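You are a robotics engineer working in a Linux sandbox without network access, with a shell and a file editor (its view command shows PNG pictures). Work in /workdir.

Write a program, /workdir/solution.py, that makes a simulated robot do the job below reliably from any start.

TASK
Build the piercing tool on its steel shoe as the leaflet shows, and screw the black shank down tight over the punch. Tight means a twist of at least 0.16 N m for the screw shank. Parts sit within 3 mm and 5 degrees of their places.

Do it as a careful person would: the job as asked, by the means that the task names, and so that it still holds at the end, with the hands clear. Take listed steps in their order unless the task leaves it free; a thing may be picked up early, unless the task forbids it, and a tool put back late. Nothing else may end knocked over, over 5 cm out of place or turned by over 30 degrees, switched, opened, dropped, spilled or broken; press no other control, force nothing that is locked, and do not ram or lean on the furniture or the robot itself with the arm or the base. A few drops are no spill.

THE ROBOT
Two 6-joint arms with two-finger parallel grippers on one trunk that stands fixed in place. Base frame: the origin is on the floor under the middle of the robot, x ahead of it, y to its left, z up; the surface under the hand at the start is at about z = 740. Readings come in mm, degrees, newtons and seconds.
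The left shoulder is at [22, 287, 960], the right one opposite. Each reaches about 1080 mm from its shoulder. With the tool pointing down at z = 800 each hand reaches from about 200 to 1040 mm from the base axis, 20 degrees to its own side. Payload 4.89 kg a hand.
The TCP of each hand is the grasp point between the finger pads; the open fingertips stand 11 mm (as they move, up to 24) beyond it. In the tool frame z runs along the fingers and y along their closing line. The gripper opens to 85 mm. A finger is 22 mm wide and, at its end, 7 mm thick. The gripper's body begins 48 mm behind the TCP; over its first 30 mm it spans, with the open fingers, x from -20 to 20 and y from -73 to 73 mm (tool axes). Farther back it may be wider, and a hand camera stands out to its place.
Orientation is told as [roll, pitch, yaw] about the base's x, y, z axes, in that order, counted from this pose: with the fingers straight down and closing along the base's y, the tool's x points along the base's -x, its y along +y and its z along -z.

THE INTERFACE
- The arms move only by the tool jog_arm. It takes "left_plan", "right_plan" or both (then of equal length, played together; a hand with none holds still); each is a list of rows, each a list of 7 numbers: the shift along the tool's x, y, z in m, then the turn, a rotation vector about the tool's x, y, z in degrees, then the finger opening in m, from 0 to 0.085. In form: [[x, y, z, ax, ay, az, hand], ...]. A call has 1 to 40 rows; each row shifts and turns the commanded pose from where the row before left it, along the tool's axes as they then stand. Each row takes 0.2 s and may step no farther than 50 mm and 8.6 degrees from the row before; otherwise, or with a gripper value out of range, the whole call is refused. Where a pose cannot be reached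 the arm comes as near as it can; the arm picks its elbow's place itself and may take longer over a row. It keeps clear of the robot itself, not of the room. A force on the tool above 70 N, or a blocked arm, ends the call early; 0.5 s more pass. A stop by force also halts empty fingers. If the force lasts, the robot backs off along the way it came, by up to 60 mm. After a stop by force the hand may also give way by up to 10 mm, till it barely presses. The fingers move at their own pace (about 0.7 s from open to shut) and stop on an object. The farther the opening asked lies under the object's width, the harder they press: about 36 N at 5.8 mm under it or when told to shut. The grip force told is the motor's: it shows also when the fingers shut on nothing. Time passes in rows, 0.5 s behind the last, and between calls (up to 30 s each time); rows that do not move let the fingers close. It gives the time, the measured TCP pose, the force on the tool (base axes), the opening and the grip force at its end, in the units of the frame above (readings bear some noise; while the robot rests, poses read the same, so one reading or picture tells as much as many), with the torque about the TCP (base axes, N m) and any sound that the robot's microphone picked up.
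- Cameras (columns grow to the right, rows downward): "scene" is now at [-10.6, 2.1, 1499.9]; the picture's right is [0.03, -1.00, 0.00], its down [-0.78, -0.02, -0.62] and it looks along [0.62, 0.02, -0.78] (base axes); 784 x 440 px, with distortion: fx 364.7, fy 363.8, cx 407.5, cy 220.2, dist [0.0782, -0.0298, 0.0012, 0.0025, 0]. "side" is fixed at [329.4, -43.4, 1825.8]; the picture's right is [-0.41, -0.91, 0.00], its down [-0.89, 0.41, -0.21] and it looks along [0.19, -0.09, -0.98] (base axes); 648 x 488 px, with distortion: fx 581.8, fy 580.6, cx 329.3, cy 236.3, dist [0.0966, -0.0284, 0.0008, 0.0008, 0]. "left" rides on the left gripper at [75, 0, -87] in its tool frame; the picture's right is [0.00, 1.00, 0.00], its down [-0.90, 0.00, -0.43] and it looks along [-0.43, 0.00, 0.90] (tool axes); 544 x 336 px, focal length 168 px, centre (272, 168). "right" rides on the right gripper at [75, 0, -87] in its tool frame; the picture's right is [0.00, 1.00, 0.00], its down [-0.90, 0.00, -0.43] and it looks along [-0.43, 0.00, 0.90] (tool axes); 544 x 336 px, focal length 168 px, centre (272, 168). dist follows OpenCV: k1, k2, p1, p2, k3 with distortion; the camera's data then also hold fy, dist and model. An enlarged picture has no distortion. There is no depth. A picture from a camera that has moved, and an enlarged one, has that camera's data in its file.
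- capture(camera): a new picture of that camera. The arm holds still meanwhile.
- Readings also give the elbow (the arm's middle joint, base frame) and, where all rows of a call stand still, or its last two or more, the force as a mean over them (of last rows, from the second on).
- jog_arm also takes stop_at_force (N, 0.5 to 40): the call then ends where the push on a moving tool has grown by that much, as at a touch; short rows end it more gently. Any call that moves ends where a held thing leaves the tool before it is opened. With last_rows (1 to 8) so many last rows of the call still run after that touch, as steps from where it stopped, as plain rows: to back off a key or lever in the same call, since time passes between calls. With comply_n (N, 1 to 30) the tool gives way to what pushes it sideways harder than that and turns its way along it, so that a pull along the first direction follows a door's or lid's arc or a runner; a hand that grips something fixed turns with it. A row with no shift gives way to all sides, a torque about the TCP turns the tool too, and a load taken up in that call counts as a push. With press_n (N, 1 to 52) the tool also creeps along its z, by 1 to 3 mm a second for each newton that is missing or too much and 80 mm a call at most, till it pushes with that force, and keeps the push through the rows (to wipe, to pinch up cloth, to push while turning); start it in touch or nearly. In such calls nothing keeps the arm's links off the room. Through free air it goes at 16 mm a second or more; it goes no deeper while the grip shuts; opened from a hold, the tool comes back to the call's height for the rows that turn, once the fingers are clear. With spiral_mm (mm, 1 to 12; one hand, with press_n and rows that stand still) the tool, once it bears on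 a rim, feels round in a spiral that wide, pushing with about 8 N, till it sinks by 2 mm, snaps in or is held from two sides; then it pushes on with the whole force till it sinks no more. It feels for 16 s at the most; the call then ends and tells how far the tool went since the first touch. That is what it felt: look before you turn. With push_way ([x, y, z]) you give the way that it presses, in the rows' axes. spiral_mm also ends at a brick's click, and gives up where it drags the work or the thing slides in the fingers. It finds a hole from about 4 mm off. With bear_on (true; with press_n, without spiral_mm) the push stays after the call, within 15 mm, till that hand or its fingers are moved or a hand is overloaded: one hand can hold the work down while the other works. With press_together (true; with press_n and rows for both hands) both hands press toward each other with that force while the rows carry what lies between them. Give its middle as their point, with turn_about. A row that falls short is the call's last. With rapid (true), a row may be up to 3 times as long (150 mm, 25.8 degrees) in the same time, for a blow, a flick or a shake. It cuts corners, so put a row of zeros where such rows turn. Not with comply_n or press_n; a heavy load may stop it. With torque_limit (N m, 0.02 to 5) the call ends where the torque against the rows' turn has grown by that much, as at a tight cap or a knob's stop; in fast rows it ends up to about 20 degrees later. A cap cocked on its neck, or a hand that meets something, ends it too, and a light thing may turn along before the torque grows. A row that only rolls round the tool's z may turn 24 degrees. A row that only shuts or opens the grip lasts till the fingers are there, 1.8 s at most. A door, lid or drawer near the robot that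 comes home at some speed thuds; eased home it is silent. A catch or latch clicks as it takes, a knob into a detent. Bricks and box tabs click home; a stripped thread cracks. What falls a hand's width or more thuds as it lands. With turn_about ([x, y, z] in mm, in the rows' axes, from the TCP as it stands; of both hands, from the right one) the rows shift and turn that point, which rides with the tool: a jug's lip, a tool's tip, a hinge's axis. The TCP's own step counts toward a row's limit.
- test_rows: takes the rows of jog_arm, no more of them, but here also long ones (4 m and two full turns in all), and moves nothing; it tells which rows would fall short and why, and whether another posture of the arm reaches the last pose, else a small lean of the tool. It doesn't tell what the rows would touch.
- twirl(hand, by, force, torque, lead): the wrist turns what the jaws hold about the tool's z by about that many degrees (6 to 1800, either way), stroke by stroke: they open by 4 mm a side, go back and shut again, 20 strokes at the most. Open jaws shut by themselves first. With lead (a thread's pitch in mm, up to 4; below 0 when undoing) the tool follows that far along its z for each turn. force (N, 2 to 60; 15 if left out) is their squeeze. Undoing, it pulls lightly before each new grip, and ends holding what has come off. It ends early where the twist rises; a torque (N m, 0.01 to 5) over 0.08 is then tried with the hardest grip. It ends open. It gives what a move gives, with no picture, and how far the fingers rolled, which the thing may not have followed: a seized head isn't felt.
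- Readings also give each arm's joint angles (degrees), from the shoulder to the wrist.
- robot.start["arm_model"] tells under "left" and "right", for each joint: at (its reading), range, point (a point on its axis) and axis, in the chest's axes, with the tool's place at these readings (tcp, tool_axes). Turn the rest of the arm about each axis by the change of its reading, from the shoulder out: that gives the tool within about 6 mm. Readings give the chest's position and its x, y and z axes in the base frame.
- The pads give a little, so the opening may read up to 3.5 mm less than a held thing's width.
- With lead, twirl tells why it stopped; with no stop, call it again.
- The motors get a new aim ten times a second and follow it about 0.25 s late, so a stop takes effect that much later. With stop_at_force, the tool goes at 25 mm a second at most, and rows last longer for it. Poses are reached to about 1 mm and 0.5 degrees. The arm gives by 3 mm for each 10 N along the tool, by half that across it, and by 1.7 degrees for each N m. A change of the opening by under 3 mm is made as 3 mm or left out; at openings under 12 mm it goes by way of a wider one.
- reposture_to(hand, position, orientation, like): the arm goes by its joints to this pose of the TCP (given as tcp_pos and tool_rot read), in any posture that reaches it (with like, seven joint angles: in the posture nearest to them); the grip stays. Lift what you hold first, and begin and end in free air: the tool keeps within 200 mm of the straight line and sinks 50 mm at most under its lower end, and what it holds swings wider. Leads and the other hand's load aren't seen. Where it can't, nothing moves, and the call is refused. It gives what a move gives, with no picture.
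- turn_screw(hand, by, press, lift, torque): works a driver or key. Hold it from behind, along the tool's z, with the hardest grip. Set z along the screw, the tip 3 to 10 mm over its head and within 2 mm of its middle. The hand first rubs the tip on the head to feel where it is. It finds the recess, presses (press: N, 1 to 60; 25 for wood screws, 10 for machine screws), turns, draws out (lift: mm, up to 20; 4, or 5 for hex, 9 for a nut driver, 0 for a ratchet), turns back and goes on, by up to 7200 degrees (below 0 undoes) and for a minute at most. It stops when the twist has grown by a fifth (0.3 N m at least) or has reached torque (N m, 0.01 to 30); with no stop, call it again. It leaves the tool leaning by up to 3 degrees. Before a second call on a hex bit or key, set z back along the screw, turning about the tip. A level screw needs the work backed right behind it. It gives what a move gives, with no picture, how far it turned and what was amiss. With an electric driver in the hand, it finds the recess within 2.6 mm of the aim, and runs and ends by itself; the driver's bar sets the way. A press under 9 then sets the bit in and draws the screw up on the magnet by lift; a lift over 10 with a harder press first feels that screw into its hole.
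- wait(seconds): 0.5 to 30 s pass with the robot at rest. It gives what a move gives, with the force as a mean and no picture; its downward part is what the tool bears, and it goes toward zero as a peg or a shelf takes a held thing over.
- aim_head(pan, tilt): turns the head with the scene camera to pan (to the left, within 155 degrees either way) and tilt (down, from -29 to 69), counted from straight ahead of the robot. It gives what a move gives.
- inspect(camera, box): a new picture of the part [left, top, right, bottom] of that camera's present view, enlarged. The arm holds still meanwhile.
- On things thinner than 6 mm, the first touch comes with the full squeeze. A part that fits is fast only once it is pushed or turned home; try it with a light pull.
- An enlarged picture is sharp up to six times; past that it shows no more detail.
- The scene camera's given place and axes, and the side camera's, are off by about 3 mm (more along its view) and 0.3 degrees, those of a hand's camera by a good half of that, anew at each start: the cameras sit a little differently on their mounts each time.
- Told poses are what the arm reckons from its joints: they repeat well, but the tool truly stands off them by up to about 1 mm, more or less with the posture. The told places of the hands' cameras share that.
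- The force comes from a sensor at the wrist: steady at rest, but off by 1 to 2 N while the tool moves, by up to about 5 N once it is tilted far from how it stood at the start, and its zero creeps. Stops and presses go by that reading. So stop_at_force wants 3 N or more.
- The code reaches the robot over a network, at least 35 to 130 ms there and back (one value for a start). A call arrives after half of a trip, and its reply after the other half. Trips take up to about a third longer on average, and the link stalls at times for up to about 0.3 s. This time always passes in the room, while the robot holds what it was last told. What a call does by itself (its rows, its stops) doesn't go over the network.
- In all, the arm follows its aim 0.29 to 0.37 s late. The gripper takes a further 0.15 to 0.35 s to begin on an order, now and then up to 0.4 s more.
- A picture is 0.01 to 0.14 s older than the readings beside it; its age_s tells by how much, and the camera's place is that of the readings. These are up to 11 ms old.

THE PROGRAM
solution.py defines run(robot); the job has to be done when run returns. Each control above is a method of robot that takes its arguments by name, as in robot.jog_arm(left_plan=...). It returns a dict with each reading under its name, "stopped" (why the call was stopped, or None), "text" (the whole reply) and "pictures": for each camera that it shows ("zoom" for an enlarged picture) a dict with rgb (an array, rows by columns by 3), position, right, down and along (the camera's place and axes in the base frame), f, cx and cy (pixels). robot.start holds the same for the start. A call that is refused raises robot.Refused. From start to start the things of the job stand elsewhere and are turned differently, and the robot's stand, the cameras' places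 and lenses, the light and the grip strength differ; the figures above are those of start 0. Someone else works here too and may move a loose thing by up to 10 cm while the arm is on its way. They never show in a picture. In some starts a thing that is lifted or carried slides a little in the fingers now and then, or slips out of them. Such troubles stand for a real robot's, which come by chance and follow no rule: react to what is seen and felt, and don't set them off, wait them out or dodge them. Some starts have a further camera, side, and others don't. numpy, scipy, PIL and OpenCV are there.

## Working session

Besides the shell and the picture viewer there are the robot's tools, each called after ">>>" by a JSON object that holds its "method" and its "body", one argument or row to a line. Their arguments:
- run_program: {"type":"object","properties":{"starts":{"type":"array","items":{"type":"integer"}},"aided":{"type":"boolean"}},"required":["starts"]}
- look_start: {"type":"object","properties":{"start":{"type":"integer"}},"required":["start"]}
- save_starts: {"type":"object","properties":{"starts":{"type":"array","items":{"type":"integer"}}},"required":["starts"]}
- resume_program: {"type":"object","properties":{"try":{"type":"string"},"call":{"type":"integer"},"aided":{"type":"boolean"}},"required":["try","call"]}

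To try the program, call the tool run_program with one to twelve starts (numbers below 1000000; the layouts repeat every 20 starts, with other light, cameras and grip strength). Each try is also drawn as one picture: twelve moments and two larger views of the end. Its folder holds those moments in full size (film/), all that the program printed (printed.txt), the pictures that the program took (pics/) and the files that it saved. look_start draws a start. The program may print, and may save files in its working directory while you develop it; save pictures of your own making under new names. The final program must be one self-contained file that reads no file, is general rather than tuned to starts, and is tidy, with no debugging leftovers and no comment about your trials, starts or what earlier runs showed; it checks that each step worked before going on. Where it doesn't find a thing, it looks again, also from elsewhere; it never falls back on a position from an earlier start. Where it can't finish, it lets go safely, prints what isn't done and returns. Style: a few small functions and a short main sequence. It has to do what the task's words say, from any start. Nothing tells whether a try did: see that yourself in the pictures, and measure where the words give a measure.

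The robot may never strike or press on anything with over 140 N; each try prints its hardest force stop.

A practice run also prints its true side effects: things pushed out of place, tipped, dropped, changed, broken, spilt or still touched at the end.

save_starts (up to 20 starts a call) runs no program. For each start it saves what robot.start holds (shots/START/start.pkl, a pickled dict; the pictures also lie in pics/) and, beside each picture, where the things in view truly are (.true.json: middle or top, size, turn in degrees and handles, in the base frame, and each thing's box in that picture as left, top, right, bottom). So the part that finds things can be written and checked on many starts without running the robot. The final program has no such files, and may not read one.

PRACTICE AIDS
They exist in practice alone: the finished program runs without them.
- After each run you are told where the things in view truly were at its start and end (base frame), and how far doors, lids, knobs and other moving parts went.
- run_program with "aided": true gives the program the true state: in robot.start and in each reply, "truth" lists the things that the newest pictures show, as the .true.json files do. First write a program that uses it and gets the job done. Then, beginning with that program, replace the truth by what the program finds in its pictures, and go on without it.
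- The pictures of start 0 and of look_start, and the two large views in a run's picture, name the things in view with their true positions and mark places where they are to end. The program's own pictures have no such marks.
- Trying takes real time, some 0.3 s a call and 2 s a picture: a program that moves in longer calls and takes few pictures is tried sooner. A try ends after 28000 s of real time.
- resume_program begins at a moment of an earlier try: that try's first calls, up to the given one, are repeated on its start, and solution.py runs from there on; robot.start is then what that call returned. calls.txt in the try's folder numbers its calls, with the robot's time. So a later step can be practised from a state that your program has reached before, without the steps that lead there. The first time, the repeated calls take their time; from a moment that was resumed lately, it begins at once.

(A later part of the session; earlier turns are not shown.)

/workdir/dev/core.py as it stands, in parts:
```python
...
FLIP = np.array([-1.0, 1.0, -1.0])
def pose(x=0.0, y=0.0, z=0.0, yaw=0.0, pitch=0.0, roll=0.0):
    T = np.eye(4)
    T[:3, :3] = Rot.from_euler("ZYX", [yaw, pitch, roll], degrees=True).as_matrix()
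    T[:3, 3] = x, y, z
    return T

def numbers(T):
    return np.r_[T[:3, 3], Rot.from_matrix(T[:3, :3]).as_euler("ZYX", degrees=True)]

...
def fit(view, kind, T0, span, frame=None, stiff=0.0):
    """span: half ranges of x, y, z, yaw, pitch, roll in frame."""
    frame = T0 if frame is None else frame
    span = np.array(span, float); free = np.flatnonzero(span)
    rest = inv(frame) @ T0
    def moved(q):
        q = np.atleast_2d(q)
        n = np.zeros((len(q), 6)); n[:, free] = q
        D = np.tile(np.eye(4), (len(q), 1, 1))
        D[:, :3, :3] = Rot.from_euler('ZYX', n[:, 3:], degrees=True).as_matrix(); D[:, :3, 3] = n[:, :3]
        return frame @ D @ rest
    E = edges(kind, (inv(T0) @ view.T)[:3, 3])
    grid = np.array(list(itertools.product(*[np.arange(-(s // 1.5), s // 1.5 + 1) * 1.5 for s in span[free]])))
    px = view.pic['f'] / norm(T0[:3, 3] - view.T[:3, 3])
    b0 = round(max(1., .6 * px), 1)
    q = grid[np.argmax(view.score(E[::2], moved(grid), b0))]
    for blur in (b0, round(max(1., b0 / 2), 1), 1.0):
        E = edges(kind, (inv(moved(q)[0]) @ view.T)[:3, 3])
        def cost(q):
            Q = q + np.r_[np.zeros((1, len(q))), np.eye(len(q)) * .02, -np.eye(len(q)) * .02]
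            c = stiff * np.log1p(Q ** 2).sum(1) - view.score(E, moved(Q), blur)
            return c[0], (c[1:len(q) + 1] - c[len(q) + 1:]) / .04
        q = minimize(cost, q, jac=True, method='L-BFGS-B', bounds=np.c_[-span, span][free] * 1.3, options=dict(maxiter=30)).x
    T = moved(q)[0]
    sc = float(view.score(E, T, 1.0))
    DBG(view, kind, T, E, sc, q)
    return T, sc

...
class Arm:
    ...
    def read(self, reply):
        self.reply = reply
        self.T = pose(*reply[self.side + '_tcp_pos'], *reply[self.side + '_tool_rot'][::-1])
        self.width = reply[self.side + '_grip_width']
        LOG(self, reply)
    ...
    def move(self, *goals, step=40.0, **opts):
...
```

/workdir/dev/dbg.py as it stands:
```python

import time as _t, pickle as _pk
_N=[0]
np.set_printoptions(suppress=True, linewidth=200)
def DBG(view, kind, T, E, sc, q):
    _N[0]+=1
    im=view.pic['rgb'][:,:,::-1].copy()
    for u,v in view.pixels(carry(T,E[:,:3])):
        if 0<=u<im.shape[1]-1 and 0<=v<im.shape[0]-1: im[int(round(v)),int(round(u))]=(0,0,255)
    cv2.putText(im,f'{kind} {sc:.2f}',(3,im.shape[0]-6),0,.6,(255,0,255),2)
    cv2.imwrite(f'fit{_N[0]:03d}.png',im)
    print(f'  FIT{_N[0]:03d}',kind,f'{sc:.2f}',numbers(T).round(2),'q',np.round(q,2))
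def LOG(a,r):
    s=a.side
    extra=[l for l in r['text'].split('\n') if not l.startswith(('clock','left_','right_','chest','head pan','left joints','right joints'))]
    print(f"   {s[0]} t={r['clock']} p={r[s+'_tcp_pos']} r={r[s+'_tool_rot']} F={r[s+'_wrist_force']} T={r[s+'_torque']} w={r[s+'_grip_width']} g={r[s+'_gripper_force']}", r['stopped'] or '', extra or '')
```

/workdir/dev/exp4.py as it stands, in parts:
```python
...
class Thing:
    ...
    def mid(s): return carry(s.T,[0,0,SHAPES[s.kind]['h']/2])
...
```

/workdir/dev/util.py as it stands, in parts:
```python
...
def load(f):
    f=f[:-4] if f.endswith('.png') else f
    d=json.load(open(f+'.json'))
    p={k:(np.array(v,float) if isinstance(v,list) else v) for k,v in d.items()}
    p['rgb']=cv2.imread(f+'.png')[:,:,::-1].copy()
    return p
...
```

```bash
cd /workdir && grep -n "test_rows" -r dev/*.py | cut -c1-260; grep -h -i -m6 "short\|reach" runs/007_start20/printed.txt | cut -c1-420; python3 - <<'E'
import pickle,json,glob,numpy as np
for s in range(20):
    d=pickle.load(open(f'shots/{s}/start.pkl','rb'))
    p=d['pictures']
    if s<3 or s==19: print(s,{k:(v['rgb'].shape[:2],round(v['f'])) for k,v in p.items()},d['chest position'],np.round(np.array(p['left']['position'])-d['left_tcp_pos'],1))
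    for f in glob.glob(f'shots/{s}/**/*.true.json',recursive=True):
        T=json.load(open(f))
        T=T if isinstance(T,list) else T.get('things',T)
        for t in T:
            if t['name']=='leaflet' and s<6: print('   ',t['centre'],t['size'],t['yaw'],t['foot_top_z'])
E
```

```text
dev/exp2.py:36:    print(robot.test_rows(right_plan=[[0,0,0,0,0,0,0]])['text'])
0 {'scene': ((440, 784), 365), 'right': ((336, 544), 168), 'left': ((336, 544), 168), 'side': ((488, 648), 582)} [-0.1, 0.2, 960.0] [-74.5  -0.6  86.7]
    [895.0, -90.0, 873.0] [420.0, 193.0, 265.0] -91.0 [740.0, 1005.0]
    [895.0, -90.0, 873.0] [420.0, 193.0, 265.0] -91.0 [740.0, 1005.0]
    [895.0, -90.0, 873.0] [420.0, 193.0, 265.0] -91.0 [740.0, 1005.0]
    [895.0, -90.0, 873.0] [420.0, 193.0, 265.0] -91.0 [740.0, 1005.0]
1 {'scene': ((440, 784), 335), 'right': ((336, 544), 168), 'left': ((336, 544), 168), 'side': ((488, 648), 665)} [-0.1, 0.0, 959.9] [-74.9   0.6  86.9]
    [896.0, -199.0, 873.0] [420.0, 193.0, 265.0] -91.0 [740.0, 1005.0]
    [896.0, -199.0, 873.0] [420.0, 193.0, 265.0] -91.0 [740.0, 1005.0]
    [896.0, -199.0, 873.0] [420.0, 193.0, 265.0] -91.0 [740.0, 1005.0]
    [896.0, -199.0, 873.0] [420.0, 193.0, 265.0] -91.0 [740.0, 1005.0]
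2 {'scene': ((440, 784), 306), 'right': ((336, 544), 168), 'left': ((336, 544), 168), 'side': ((488, 648), 665)} [0.1, -0.0, 960.0] [-74.3  -0.2  86.6]
    [878.0, -39.0, 873.0] [420.0, 193.0, 265.0] -92.0 [740.0, 1005.0]
    [878.0, -39.0, 873.0] [420.0, 193.0, 265.0] -92.0 [740.0, 1005.0]
    [878.0, -39.0, 873.0] [420.0, 193.0, 265.0] -92.0 [740.0, 1005.0]
    [878.0, -39.0, 873.0] [420.0, 193.0, 265.0] -92.0 [740.0, 1005.0]
    [900.0, 16.0, 873.0] [420.0, 193.0, 265.0] -90.0 [740.0, 1005.0]
    [900.0, 16.0, 873.0] [420.0, 193.0, 265.0] -90.0 [740.0, 1005.0]
    [900.0, 16.0, 873.0] [420.0, 193.0, 265.0] -90.0 [740.0, 1005.0]
    [900.0, 16.0, 873.0] [420.0, 193.0, 265.0] -90.0 [740.0, 1005.0]
    [892.0, -93.0, 873.0] [420.0, 193.0, 265.0] -89.0 [740.0, 1005.0]
    [892.0, -93.0, 873.0] [420.0, 193.0, 265.0] -89.0 [740.0, 1005.0]
    [892.0, -93.0, 873.0] [420.0, 193.0, 265.0] -89.0 [740.0, 1005.0]
    [892.0, -93.0, 873.0] [420.0, 193.0, 265.0] -89.0 [740.0, 1005.0]
19 {'scene': ((440, 784), 297), 'right': ((336, 544), 168), 'left': ((336, 544), 168), 'side': ((488, 648), 643)} [0.1, -0.1, 960.0] [-75.5  -0.4  86.7]
```

```bash
cd /workdir && cat > dev/exp5.py <<'E'
def rows_to(a,*goals):
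    rows,T=[],a.T
    for goal in goals:
        p,q=numbers(T),numbers(goal)
        n=int(norm((q-p)[3:])/60)+1
        for w in np.linspace(p,q,n+1)[1:]:
            D,T=inv(T)@pose(*w),pose(*w)
            rows.append([*(D[:3,3]*FLIP/1000),*(Rot.from_matrix(D[:3,:3]).as_rotvec(degrees=True)*FLIP),.05])
    return np.array(rows).tolist()
def run(robot):
    a=Arm(robot,'left'); b=Arm(robot,'right'); b.move(pose(450,-850,1080,-30)); a.move(pose(500,450,1060))
    for g in [pose(600,0,800),pose(900,-200,800),pose(600,0,800,170),pose(600,0,800,-175),pose(400,120,770,90,62),pose(766,-151,830),pose(766,-151,900),pose(260,420,800),pose(260,0,800,-120,-28),pose(300,300,770,120,-40)]:
        t=_t.time(); r=robot.test_rows(left_plan=rows_to(a,pose(z=100)@g,g))
        print('G',numbers(g).round(),{k:v for k,v in r.items() if k not in('text','pictures','truth')},round(_t.time()-t,2))
    print(r['text'])
    print(robot.start['arm_model']['left'])
    print('.'*1000)
E
cat dev/core.py dev/dbg.py dev/exp5.py > solution.py
```

```text
(no output)
```

>>> {"method": "run_program", "body": {
  "starts": [0],
  "aided": true
}}

```text
start 0: the program ran to its end; ended at 7 s after 12 calls; force stops 0; side effects: none; picture: runs/011_start0/film.png
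truly, at the start (base frame, mm): die button middle [465.0, -86.0, 752.0], turned -80.0 degrees; stop pin middle [741.0, 13.0, 775.0], turned -83.0 degrees; stripper plate middle [507.0, 335.0, 746.0], turned -97.0 degrees; guide pillar middle [726.0, 138.0, 802.0], turned -83.0 degrees; die spring middle [602.0, 197.0, 756.0], turned -112.0 degrees; guide bush middle [400.0, -35.0, 751.0], turned 1.0 degrees; guide pillar middle [731.0, 96.0, 802.0], turned -83.0 degrees; die spring middle [518.0, 84.0, 756.0], turned 59.0 degrees; guide bush middle [658.0, -228.0, 751.0], turned 11.0 degrees; punch plate middle [513.0, -390.0, 751.0], turned -51.0 degrees; piercing punch middle [736.0, 54.0, 783.0], turned -83.0 degrees; screw shank middle [711.0, -82.0, 757.0], turned -90.0 degrees; barrel nut middle [625.0, -535.0, 768.0], turned -90.0 degrees; stripper spring middle [535.0, -545.0, 752.0], turned -90.0 degrees; pillar block middle [733.0, 75.0, 755.0], turned -83.0 degrees; leaflet middle [895.0, -90.0, 873.0], turned -91.0 degrees
truly, at the end (base frame, mm): die button middle [465.0, -86.0, 752.0], turned -80.0 degrees; stop pin middle [741.0, 13.0, 775.0], turned -83.0 degrees; stripper plate middle [507.0, 335.0, 746.0], turned -97.0 degrees; guide pillar middle [726.0, 138.0, 802.0], turned -83.0 degrees; die spring middle [602.0, 197.0, 756.0], turned -112.0 degrees; guide bush middle [400.0, -35.0, 751.0], turned 1.0 degrees; guide pillar middle [731.0, 96.0, 802.0], turned -83.0 degrees; die spring middle [518.0, 84.0, 756.0], turned 59.0 degrees; guide bush middle [658.0, -228.0, 751.0], turned 11.0 degrees; punch plate middle [513.0, -390.0, 751.0], turned -51.0 degrees; piercing punch middle [736.0, 54.0, 783.0], turned -83.0 degrees; screw shank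 middle [711.0, -82.0, 757.0], turned -90.0 degrees; core pin middle [515.0, 639.0, 779.0], turned -90.0 degrees; scrap tray middle [530.0, -945.0, 754.0], turned -90.0 degrees; new punch middle [635.0, -921.0, 790.0], turned -90.0 degrees; chipped punch middle [635.0, -969.0, 790.0], turned -90.0 degrees
': 'row 1 (row 1: joint 3 at its end (1 is at the shoulder); short by 8.0 mm and 0.0 degrees; another posture of the arm reaches the last pose)'} 0.08
G [ 766. -151.  900.    0.    0.    0.] {'stopped': None, 'left hand would fall short': 'row 1, 2 (row 1: joint 3 at its end (1 is at the shoulder); short by 35.0 mm and 0.0 degrees; another posture of the arm reaches the last pose)'} 0.09
G [260. 420. 800.   0.   0.   0.] {'stopped': None, 'left hand would fall short': "row 1, 2 (row 1: the arm would meet the robot's body; short by 8.0 mm and 0.0 degrees; another posture of the arm reaches the last pose)"} 0.11
G [ 260.    0.  800. -120.  -28.    0.] {'stopped': None, 'every row is in reach': ''} 0.08
G [300. 300. 770. 120. -40.   0.] {'stopped': None, 'every row is in reach': ''} 0.07
every row is in reach
{'at': [15.96, 6.9, 0.0, 90.43, 97.23, 90.02, 16.03], 'range': [[-170.0, 170.0], [-95.0, 112.0], [0.0, 0.0], [2.0, 164.0], [-66.0, 273.0], [-170.0, 170.0], [-175.0, 175.0]], 'point': [[60.0, 420.0, 0.0], [22.1, 287.3, 0.0], [22.1, 287.3, 0.0], [107.1, 399.2, 421.9], [480.9, 292.3, 371.9], [446.0, 170.2, 371.9], [542.0, 142.8, 271.7]], 'axis': [[0.0, 0.0, -1.0], [0.275, 0.9614, 0.0], [0.0, 0.0, 0.0], [0.275, 0.9614, 0.0], [-0.275, -0.9614, 0.0], [0.9614, -0.275, -0.0018], [0.0016, -0.0008, 1.0]], 'slides': [False, False, False, False, False, False, False], 'tcp': [541.8, 142.9, 129.7], 'tool_axes': [[-1.0, -0.0012, 0.0016], [-0.0012, 1.0, 0.0008], [-0.0016, 0.0008, -1.0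]]}
........................................................................................................................................................................................................................................................................................................................................................................................................................................................................................................................................................................................................................................................................................................................................................................................................................................................................................................................................................................................................................................
```

```bash
cd /workdir && cut -c1-900 runs/011_start0/printed.txt | tail -n +5 | head -20
```

```text
G [600.   0. 800.   0.   0.   0.] {'stopped': None, 'every row is in reach': ''} 0.36
G [ 900. -200.  800.    0.    0.    0.] {'stopped': None, 'left hand would fall short': 'row 1, 2 (row 1: joint 3 at its end (1 is at the shoulder); short by 160.0 mm and 0.0 degrees; no clear posture reaches the last pose from here)'} 0.11
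G [600.   0. 800. 170.   0.   0.] {'stopped': None, 'left hand would fall short': 'row 3, 4 (row 3: joint 6 at its end (1 is at the shoulder); short by 50.0 mm and 18.0 degrees; another posture of the arm reaches the last pose)'} 0.09
G [ 600.    0.  800. -175.    0.    0.] {'stopped': None, 'every row is in reach': ''} 0.09
G [400. 120. 770.  90.  62.   0.] {'stopped': None, 'every row is in reach': ''} 0.07
G [ 766. -151.  830.    0.    0.    0.] {'stopped': None, 'left hand would fall short': 'row 1 (row 1: joint 3 at its end (1 is at the shoulder); short by 8.0 mm and 0.0 degrees; another posture of the arm reaches the last pose)'} 0.08
G [ 766. -151.  900.    0.    0.    0.] {'stopped': None, 'left hand would fall short': 'row 1, 2 (row 1: joint 3 at its end (1 is at the shoulder); short by 35.0 mm and 0.0 degrees; another posture of the arm reaches the last pose)'} 0.09
G [260. 420. 800.   0.   0.   0.] {'stopped': None, 'left hand would fall short': "row 1, 2 (row 1: the arm would meet the robot's body; short by 8.0 mm and 0.0 degrees; another posture of the arm reaches the last pose)"} 0.11
G [ 260.    0.  800. -120.  -28.    0.] {'stopped': None, 'every row is in reach': ''} 0.08
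G [300. 300. 770. 120. -40.   0.] {'stopped': None, 'every row is in reach': ''} 0.07
every row is in reach
{'at': [15.96, 6.9, 0.0, 90.43, 97.23, 90.02, 16.03], 'range': [[-170.0, 170.0], [-95.0, 112.0], [0.0, 0.0], [2.0, 164.0], [-66.0, 273.0], [-170.0, 170.0], [-175.0, 175.0]], 'point': [[60.0, 420.0, 0.0], [22.1, 287.3, 0.0], [22.1, 287.3, 0.0], [107.1, 399.2, 421.9], [480.9, 292.3, 371.9], [446.0, 170.2, 371.9], [542.0, 142.8, 271.7]], 'axis': [[0.0, 0.0, -1.0], [0.275, 0.9614, 0.0], [0.0, 0.0, 0.0], [0.275, 0.9614, 0.0], [-0.275, -0.9614, 0.0], [0.9614, -0.275, -0.0018], [0.0016, -0.0008, 1.0]], 'slides': [False, False, False, False, False, False, False], 'tcp': [541.8, 142.9, 129.7], 'tool_axes': [[-1.0, -0.0012, 0.0016], [-0.0012, 1.0, 0.0008], [-0.0016, 0.0008, -1.0]]}
....................................................................................................................................................................................................................................................................................................................................................................................................................................................................................................................................................................................................................................................................................................................................................................................................................................................................................................................................
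```

```bash
mkdir -p /workdir/src && cd /workdir && cat > src/a_shapes.py <<'E'
"""Builds the piercing tool on its steel shoe and screws the shank down tight.

Lengths are in mm, angles in degrees, poses are 4 x 4 matrices in the base frame.
A hand's frame has z up along the fingers, y along their closing line and the camera at -x.
"""
import itertools

import cv2
import numpy as np
from numpy.lib.stride_tricks import sliding_window_view
from numpy.linalg import inv, norm
from scipy.ndimage import map_coordinates, maximum_filter
from scipy.optimize import minimize
from scipy.spatial.transform import Rotation

TABLE = 740.0


# ---------------------------------------------------------------- poses

def pose(x=0.0, y=0.0, z=0.0, yaw=0.0, pitch=0.0, roll=0.0):
    T = np.eye(4)
    T[:3, :3] = Rotation.from_euler("ZYX", [yaw, pitch, roll], degrees=True).as_matrix()
    T[:3, 3] = x, y, z
    return T


def numbers(T):
    return np.r_[T[:3, 3], Rotation.from_matrix(T[:3, :3]).as_euler("ZYX", degrees=True)]


def carry(T, points):
    return points @ T[:3, :3].T + T[:3, 3]


def raised(T, height):
    return pose(z=height) @ T


def tilt(T):
    return np.degrees(np.arccos(np.clip(T[2, 2], -1, 1)))


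def bearing(vector):
    return np.degrees(np.arctan2(vector[1], vector[0]))


# ---------------------------------------------------------------- parts

def ring(r, z, x=0.0, y=0.0):
    """An edge is a row of points, each followed by its tangent."""
    a = np.linspace(0, 2 * np.pi, int(16 + 2 * r), endpoint=False)
    return np.c_[x + r * np.cos(a), y + r * np.sin(a), z + 0 * a, -np.sin(a), np.cos(a), 0 * a]


def line(a, b):
    way = np.subtract(b, a)
    points = np.linspace(a, b, int(12 + norm(way) / 6))[1:-1]
    return np.c_[points, np.tile(way / norm(way), (len(points), 1))]


def bore(r, z, x=0.0, y=0.0):
    return np.r_[ring(r + 1, z, x, y), ring(r, z - np.sign(z - 1), x, y)]


def outline(x, y, z):
    corners = [(x, y, z), (-x, y, z), (-x, -y, z), (x, -y, z)]
    return np.vstack([line(corners[i - 1], corners[i]) for i in range(4)])


class Shape:
    """A thing as it stands upright, with its foot at the origin.

    stack: its cylinders (radius, from, to); marks: its other edges; tint: the range of
    log(red / blue); tilts: the ways it can rest; width, depth: where it is gripped from
    above; hold: the height on its axis at which it is gripped when it lies.
    """

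    def __init__(self, height, marks, stack=(), tint=(-.3, .4), tilts=(0,), width=0, depth=0, hold=0):
        self.height, self.marks, self.stack, self.tint = height, np.vstack(marks), stack, tint
        self.tilts, self.width, self.depth, self.hold = tilts, width, depth, hold
        hoops = [ring(r, z) for r, a, b in stack for z in np.linspace(a, b, int(b - a) // 8 + 2)]
        self.hull = np.vstack([self.marks, *hoops])[:, :3]
        self.mid = np.array([0, 0, height / 2])

    def rest(self, yaw, pitch):
        """Its pose on the plane z = 0, with its middle over the origin."""
        T = pose(yaw=yaw, pitch=pitch) @ pose(*-self.mid)
        return raised(T, -carry(T, np.r_[self.hull, [[0, 0, 0]]])[:, 2].min())

    def edges(self, eye):
        """The edges and outlines that show from an eye in its own frame."""
        if not self.stack:
            return self.marks
        edges = [self.marks]
        for r, z0, z1 in self.stack:
            edges += [ring(r, z0), ring(r, z1)]
            if norm(eye[:2]) > r:
                for a in np.radians(bearing(eye)) + np.arccos(r / norm(eye[:2])) * np.array([-1, 1]):
                    edges.append(line(*[(r * np.cos(a), r * np.sin(a), z) for z in (z0, z1)]))
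        edges = np.vstack(edges)
        sight = eye - edges[:, :3]
        rays = edges[:, :3] + np.geomspace(1, 50, 12)[:, None, None] * sight / norm(sight, axis=1)[:, None]
        radius, z = np.hypot(rays[..., 0], rays[..., 1]), rays[..., 2]
        hidden = np.any([(radius < r - .1) & (z > z0) & (z < z1) for r, z0, z1 in self.stack], axis=(0, 1))
        return edges[~hidden]


BLUE, GOLD = (-3, -.35), (.35, 3)
SHAPES = {
    "shoe": Shape(25, [outline(49.5, 87.5, 25), bore(13.85, 25), bore(8.25, 25, 0, 55), bore(8.25, 25, 0, -55),
                       bore(5.25, 25, 31, -26)]),
    "block": Shape(30, [outline(90.5, 27.5, 30)], tint=(.2, 1.2)),
    "leaflet": Shape(0, [line((0, -210, 0), (0, 210, 0)), line((0, -210, 0), (30, -210, 60)),
                         line((0, 210, 0), (30, 210, 60))], tint=(-3, 3)),
    "pin": Shape(30, [ring(4.2, 0), ring(4.2, 30)], [(5, .8, 29.2)], tilts=(0, 90), width=10, depth=11, hold=15),
    "button": Shape(24, [ring(12.7, 0), ring(12.7, 24), bore(4.25, 0), bore(4.25, 24)], [(13.5, .8, 23.2)],
                    tilts=(0, 90), width=27, depth=11, hold=15),
    "pillar": Shape(113, [ring(6.5, 0), ring(6.5, 113)], [(8, 1.5, 111.5)], tint=(-.3, .6),
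                    tilts=(0, 90), width=16, depth=26, hold=53),
    "stripper": Shape(12, [outline(69.5, 18.5, 12), bore(8.4, 12, 55), bore(8.4, 12, -55), bore(4.5, 12)],
                      width=38, depth=9.5),
    "spring": Shape(32, [ring(8.5, 0), ring(8.5, 32)], [(15, 0, 32)], tint=BLUE,
                    tilts=(0, 90), width=30, depth=18, hold=17),
    "plate": Shape(14, [outline(73.5, 21.5, 14), bore(11.25, 14, 55), bore(11.25, 14, -55), ring(12.5, 21),
                        ring(11.5, 22), bore(4.25, 22)], width=44, depth=11.5),
    "bush": Shape(23, [ring(10.2, 0), ring(14.2, 23), bore(8.3, 0), bore(8.3, 23)], [(11, .8, 13), (15, 13, 22.2)],
                  tint=GOLD, tilts=(0, 73, 90, 180), width=30, depth=9, hold=17),
    "punch": Shape(74, [ring(6.2, 74)], [(4, .5, 62), (7, 62, 73.2)], tint=GOLD,
                   tilts=(0, 87.2), width=14, depth=11, hold=63),
    "shank": Shape(48, [ring(10.5, 48), ring(12.5, 0)], [(18, 1, 21), (12.5, 22, 46)],
                   tilts=(102.1, 0, 90, 180), width=36, depth=40, hold=16),
}


class Thing:
    """A shape at a pose; below the height rim it is hidden in a hole."""

    def __init__(self, kind, T, rim=0.0):
        self.kind, self.shape, self.T, self.rim = kind, SHAPES[kind], T, rim
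        self.mid = carry(T, self.shape.mid)

    def at(self, T):
        return Thing(self.kind, T, self.rim)

    def hull(self):
        return carry(self.T, self.shape.hull)

    def edges(self, view):
        edges = self.shape.edges(carry(inv(self.T), view.eye))
        return edges[carry(self.T, edges[:, :3])[:, 2] > self.rim]

    def covers(self, point):
        """Whether a point lies over or under it."""
        hull = self.hull()[:, :2].astype(np.float32)
        return cv2.pointPolygonTest(cv2.convexHull(hull), (float(point[0]), float(point[1])), False) > 0


E
cat > src/b_vision.py <<'E'
# ---------------------------------------------------------------- vision

def edge_strength(tensor, du, dv):
    """How much more the picture changes across the direction (du, dv) than along it."""
    a, b, c = tensor
    across = np.maximum(a * dv * dv - 2 * b * du * dv + c * du * du, 0)
    along = np.maximum(a + c - across, 0)
    return np.log((np.sqrt(across) + .02) / (np.sqrt(along) + .02))


class View:
    """A picture and its pinhole camera; fix corrects the camera's told pose."""

    def __init__(self, picture, fix=np.eye(4)):
        self.rgb, self.f = picture["rgb"], picture["f"]
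        self.centre = np.array([picture["cx"], picture["cy"]]) - .5
        self.told, self.tensors = np.eye(4), {}
        self.told[:3] = np.transpose([picture[key] for key in ("right", "down", "along", "position")])
        self.correct(fix)

    def correct(self, fix):
        T = self.told @ fix
        self.axes, self.eye = T[:3, :3], T[:3, 3]

    def pixels(self, points):
        local = (points - self.eye) @ self.axes
        return local[..., :2] / local[..., 2:] * self.f + self.centre

    def project(self, edges, T):
        """Pixels and directions of edges, for one pose or for many."""
        turn, shift = np.swapaxes(T[..., :3, :3], -1, -2), T[..., None, :3, 3]
        uv = self.pixels(edges[:, :3] @ turn + shift)
        way = self.pixels((edges[:, :3] + .1 * edges[:, 3:]) @ turn + shift) - uv
        return np.moveaxis(uv, -1, 0), np.moveaxis(way / norm(way, axis=-1, keepdims=True), -1, 0)

    def tensor(self, blur):
        if blur not in self.tensors:
            image = cv2.GaussianBlur(np.log(self.rgb.astype(np.float32) + 20), (0, 0), blur)
            gu, gv = (cv2.Sobel(image, -1, *order) * blur / 8 for order in ((1, 0), (0, 1)))
            self.tensors[blur] = [(gu * gu).mean(2), (gu * gv).mean(2), (gv * gv).mean(2)]
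        return self.tensors[blur]

    def score(self, edges, T, blur=1.0):
        """About 0 where the picture does not show these edges, and 1 to 2 where it does."""
        (u, v), way = self.project(edges, T)
        tensor = [map_coordinates(layer, [v, u], order=1) for layer in self.tensor(blur)]
        return edge_strength(tensor, *way).mean(-1)

    def has_tint(self, thing):
        u, v = self.pixels(.7 * carry(thing.T, thing.edges(self)[:, :3]) + .3 * thing.mid).T
        red, blue = (map_coordinates(self.rgb[..., i], [v, u], order=0) + 5.0 for i in (0, 2))
        return thing.shape.tint[0] < np.median(np.log(red / blue)) < thing.shape.tint[1]


def fit(view, thing, span, pivot=None, stiff=0.0):
    """Moves a thing onto its edges in the picture; gives it with its score.

    span: how far it may go in x, y, z, yaw, pitch and roll of the pivot's frame.
    """
    pivot = pose(*thing.mid) if pivot is None else pivot
    free = np.flatnonzero(span)
    span, rest = np.take(span, free), inv(pivot) @ thing.T

    def moved(offsets):
        full = np.zeros((len(offsets), 6))
        full[:, free] = offsets
        D = np.tile(np.eye(4), (len(full), 1, 1))
        D[:, :3, :3], D[:, :3, 3] = Rotation.from_euler("ZYX", full[:, 3:], degrees=True).as_matrix(), full[:, :3]
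        return pivot @ D @ rest

    def costs(offsets, edges, blur):
        return stiff * np.log1p(offsets ** 2).sum(1) - view.score(edges, moved(offsets), blur)

    def cost_and_slope(q, edges, blur):
        c = costs(q + np.r_[[0 * q], np.eye(len(q)) * .02, np.eye(len(q)) * -.02], edges, blur)
        return c[0], (c[1:len(q) + 1] - c[len(q) + 1:]) / .04

    coarse = round(max(1., .6 * view.f / norm(thing.mid - view.eye)), 1)
    grid = np.array(list(itertools.product(*[np.arange(-(s // 1.5), s // 1.5 + 1) * 1.5 for s in span])))
    q = grid[np.argmin(costs(grid, thing.edges(view), coarse))]
    for blur in (coarse, max(1., coarse / 2), 1.):
        edges = thing.at(moved([q])[0]).edges(view)
        q = minimize(cost_and_slope, q, (edges, blur), "L-BFGS-B", True, bounds=np.c_[-span - 1, span + 1],
                     options={"maxiter": 25}).x
    return thing.at(moved([q])[0]), view.score(edges, moved([q])[0])


class Map(View):
    """Pictures from one place, redrawn as one that looks straight down, 1 mm a pixel on the table."""

    CELL = 80

    def __init__(self, views, low, high):
        eye, corner = views[0].eye, np.subtract(low, 250)
        x, y = np.mgrid[corner[0]:high[0] + 300, corner[1]:high[1] + 250]
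        rgb = np.full((*x.shape, 3), 128, np.uint8)
        for view in views:
            uv = view.pixels(np.dstack([x, y, np.full(x.shape, TABLE)])).astype(np.float32)
            cv2.remap(view.rgb, uv, None, cv2.INTER_LINEAR, rgb, cv2.BORDER_TRANSPARENT)
        cy, cx = eye[:2] - corner + .5
        super().__init__(dict(rgb=rgb, f=eye[2] - TABLE, cx=cx, cy=cy, position=eye,
                              right=(0, 1, 0), down=(1, 0, 0), along=(0, 0, -1)))
        ways = np.arange(12) * np.pi / 12
        layers = np.array([edge_strength(self.tensor(1.6), np.cos(a), np.sin(a)) for a in ways], np.float32)
        self.reach = 46 * min(1, self.f / 700)
        self.windows = sliding_window_view(layers, (2 * int(self.reach) + 1,) * 2, axis=(1, 2))[..., ::2, ::2]

    def matches(self, thing):
        """The thing's scores as it is shifted over the table, 2 pixels a step."""
        edges = thing.edges(self)
        (u, v), (du, dv) = self.project(edges[::len(edges) // 60 + 1], thing.T)
        way = np.rint(np.arctan2(dv, du) * 12 / np.pi).astype(int) % 12
        corner = np.clip(np.rint([v, u]).T - int(self.reach), 0, np.subtract(self.windows.shape[1:3], 1))
        return self.windows[(way, *corner.T.astype(int))].mean(0)

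    def search(self, kind, rests, spots):
        """Likely poses of a kind of thing in cells round the spots, the likeliest first."""
        found = []
        for spot in spots:
            things = [Thing(kind, pose(*spot) @ rest) for rest in rests]
            scores = np.array([self.matches(thing) for thing in things])
            best = scores.max(0)
            for i, j in np.argwhere((best == maximum_filter(best, 9)) & (best > .4)):
                thing = things[scores[:, i, j].argmax()]
                shift = (2 * np.array([i, j]) - int(self.reach)) * (self.eye[2] - thing.mid[2]) / self.f
                found.append((best[i, j], thing.at(pose(*shift) @ thing.T)))
        return [thing for _, thing in sorted(found, key=lambda pair: -pair[0])]


E
cat > dev/vt1.py <<'E'
import sys,glob,pickle,time
exec(open('src/a_shapes.py').read()); exec(open('src/b_vision.py').read())
np.set_printoptions(suppress=True,linewidth=200)
NAMES={'stop pin':'pin','die button':'button','guide pillar':'pillar','stripper plate':'stripper','die spring':'spring','punch plate':'plate','guide bush':'bush','piercing punch':'punch','screw shank':'shank','die shoe':'shoe','pillar block':'block','leaflet':'leaflet'}
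def rests(kind,tilts):
    s=SHAPES[kind]; out=[]
    for t in tilts:
        n=1 if s.stack and t%180==0 else int(np.ptp(s.hull,axis=0).max()/2)+6
        out+=[s.rest(y,t) for y in np.arange(n)*360/n]
    return out
f=sys.argv[1]; d=pickle.load(open(f,'rb'))
t=time.time(); m=Map([View(p) for p in d['pics']],(250,-560),(950,600)); print('map',time.time()-t)
cv2.imwrite('/tmp/map.png',m.rgb[200:1100:,150:-150,::-1][::-1,::-1])
spots=[(x,y,TABLE) for x in range(290,950,80) for y in range(-520,600,80)]
for kind,tilts in [('shoe',[0]),('block',[0]),('leaflet',None),('button',[0]),('stripper',[0]),('spring',[0]),('plate',[0]),('bush',[0]),('shank',[102.1]),('pin',[0,90]),('button',[90]),('pillar',[90]),('punch',[87.2])]:
    t=time.time(); R=rests(kind,tilts) if tilts else [pose(yaw=y) for y in (-3,-2,-1,0,1,2,3)]
    c=m.search(kind,R,spots); t1=time.time()-t
    c=[x for x in c if m.has_tint(x)][:6]
    fits=sorted((fit(m,x,(1.5,1.5,0,3,0,0)) for x in c),key=lambda p:-p[1])
    tr=[x['centre'] for x in d['truth'] if NAMES.get(x['name'])==kind]
    print(kind,tilts,f'{t1:.1f}s {time.time()-t-t1:.1f}s',[(x.mid[:2].round().tolist(),round(float(s),2),min([round(norm(x.mid[:2]-p[:2])) for p in tr],default=-1)) for x,s in fits[:5]])
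E
python3 dev/vt1.py runs/010_start7/survey5.pkl
```

```text
map 1.9058563709259033
shoe [0] 6.3s 1.0s [([635.0, -72.0], 1.63, -1), ([635.0, -72.0], 1.63, -1), ([536.0, -55.0], 0.55, -1), ([534.0, -82.0], 0.52, -1), ([769.0, -32.0], 0.46, -1)]
block [0] 5.3s 0.5s [([263.0, 282.0], 1.08, -1), ([263.0, -4.0], 1.05, -1), ([263.0, -3.0], 1.05, -1), ([264.0, -278.0], 1.04, -1), ([263.0, 59.0], 1.04, -1)]
leaflet None 0.4s 0.4s [([848.0, -73.0], 2.3, -1), ([848.0, -73.0], 2.3, -1), ([246.0, -182.0], 2.1, -1), ([246.0, 190.0], 2.03, -1), ([848.0, -50.0], 1.87, -1)]
button [0] 0.2s 0.6s [([662.0, 75.0], 0.66, 73), ([662.0, 75.0], 0.65, 73), ([723.0, 118.0], 0.62, 2), ([611.0, -324.0], 0.61, 454), ([891.0, -165.0], 0.58, 328)]
stripper [0] 4.7s 0.6s [([677.0, 134.0], 1.47, 2), ([646.0, -74.0], 0.84, 208), ([646.0, -74.0], 0.84, 208), ([646.0, -74.0], 0.84, 208), ([673.0, -344.0], 0.78, 476)]
spring [0] 0.2s 0.6s [([768.0, -32.0], 1.85, 3), ([594.0, 133.0], 1.8, 2), ([571.0, 128.0], 0.57, 25), ([571.0, 128.0], 0.57, 25), ([738.0, -31.0], 0.56, 31)]
plate [0] 4.6s 0.4s [([671.0, -346.0], 1.55, 3), ([670.0, 133.0], 0.74, 482), ([612.0, -324.0], 0.58, 63), ([612.0, -324.0], 0.58, 63), ([588.0, -544.0], 0.58, 211)]
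bush [0] 0.1s 0.4s [([539.0, -0.0], 1.52, 2), ([539.0, -0.0], 1.51, 2), ([534.0, -137.0], 1.43, 3), ([588.0, -544.0], 0.92, 408), ([893.0, -168.0], 0.53, 361)]
shank [102.1] 3.2s 0.6s [([772.0, -140.0], 1.04, 3), ([922.0, -297.0], 0.99, 215), ([857.0, -260.0], 0.94, 145), ([892.0, -291.0], 0.92, 190), ([303.0, 430.0], 0.81, 740)]
pin [0, 90] 1.9s 0.5s [([909.0, 242.0], 1.1, 273), ([908.0, 242.0], 1.1, 272), ([854.0, 181.0], 1.0, 191), ([679.0, 77.0], 0.91, 66), ([712.0, 118.0], 0.9, 85)]
button [90] 1.8s 0.5s [([901.0, -282.0], 1.36, 437), ([882.0, -278.0], 1.36, 426), ([929.0, -288.0], 1.36, 455), ([892.0, -280.0], 1.34, 432), ([892.0, -280.0], 1.34, 432)]
pillar [90] 5.3s 0.6s [([977.0, 94.0], 1.01, 207), ([806.0, 535.0], 1.0, 305), ([764.0, 535.0], 0.99, 306), ([794.0, 535.0], 0.99, 305), ([740.0, 534.0], 0.97, 309)]
punch [87.2] 4.0s 0.6s [([836.0, 157.0], 1.01, 48), ([836.0, 158.0], 1.01, 48), ([789.0, 228.0], 0.84, 82), ([851.0, 159.0], 0.73, 63), ([896.0, 170.0], 0.72, 109)]
```

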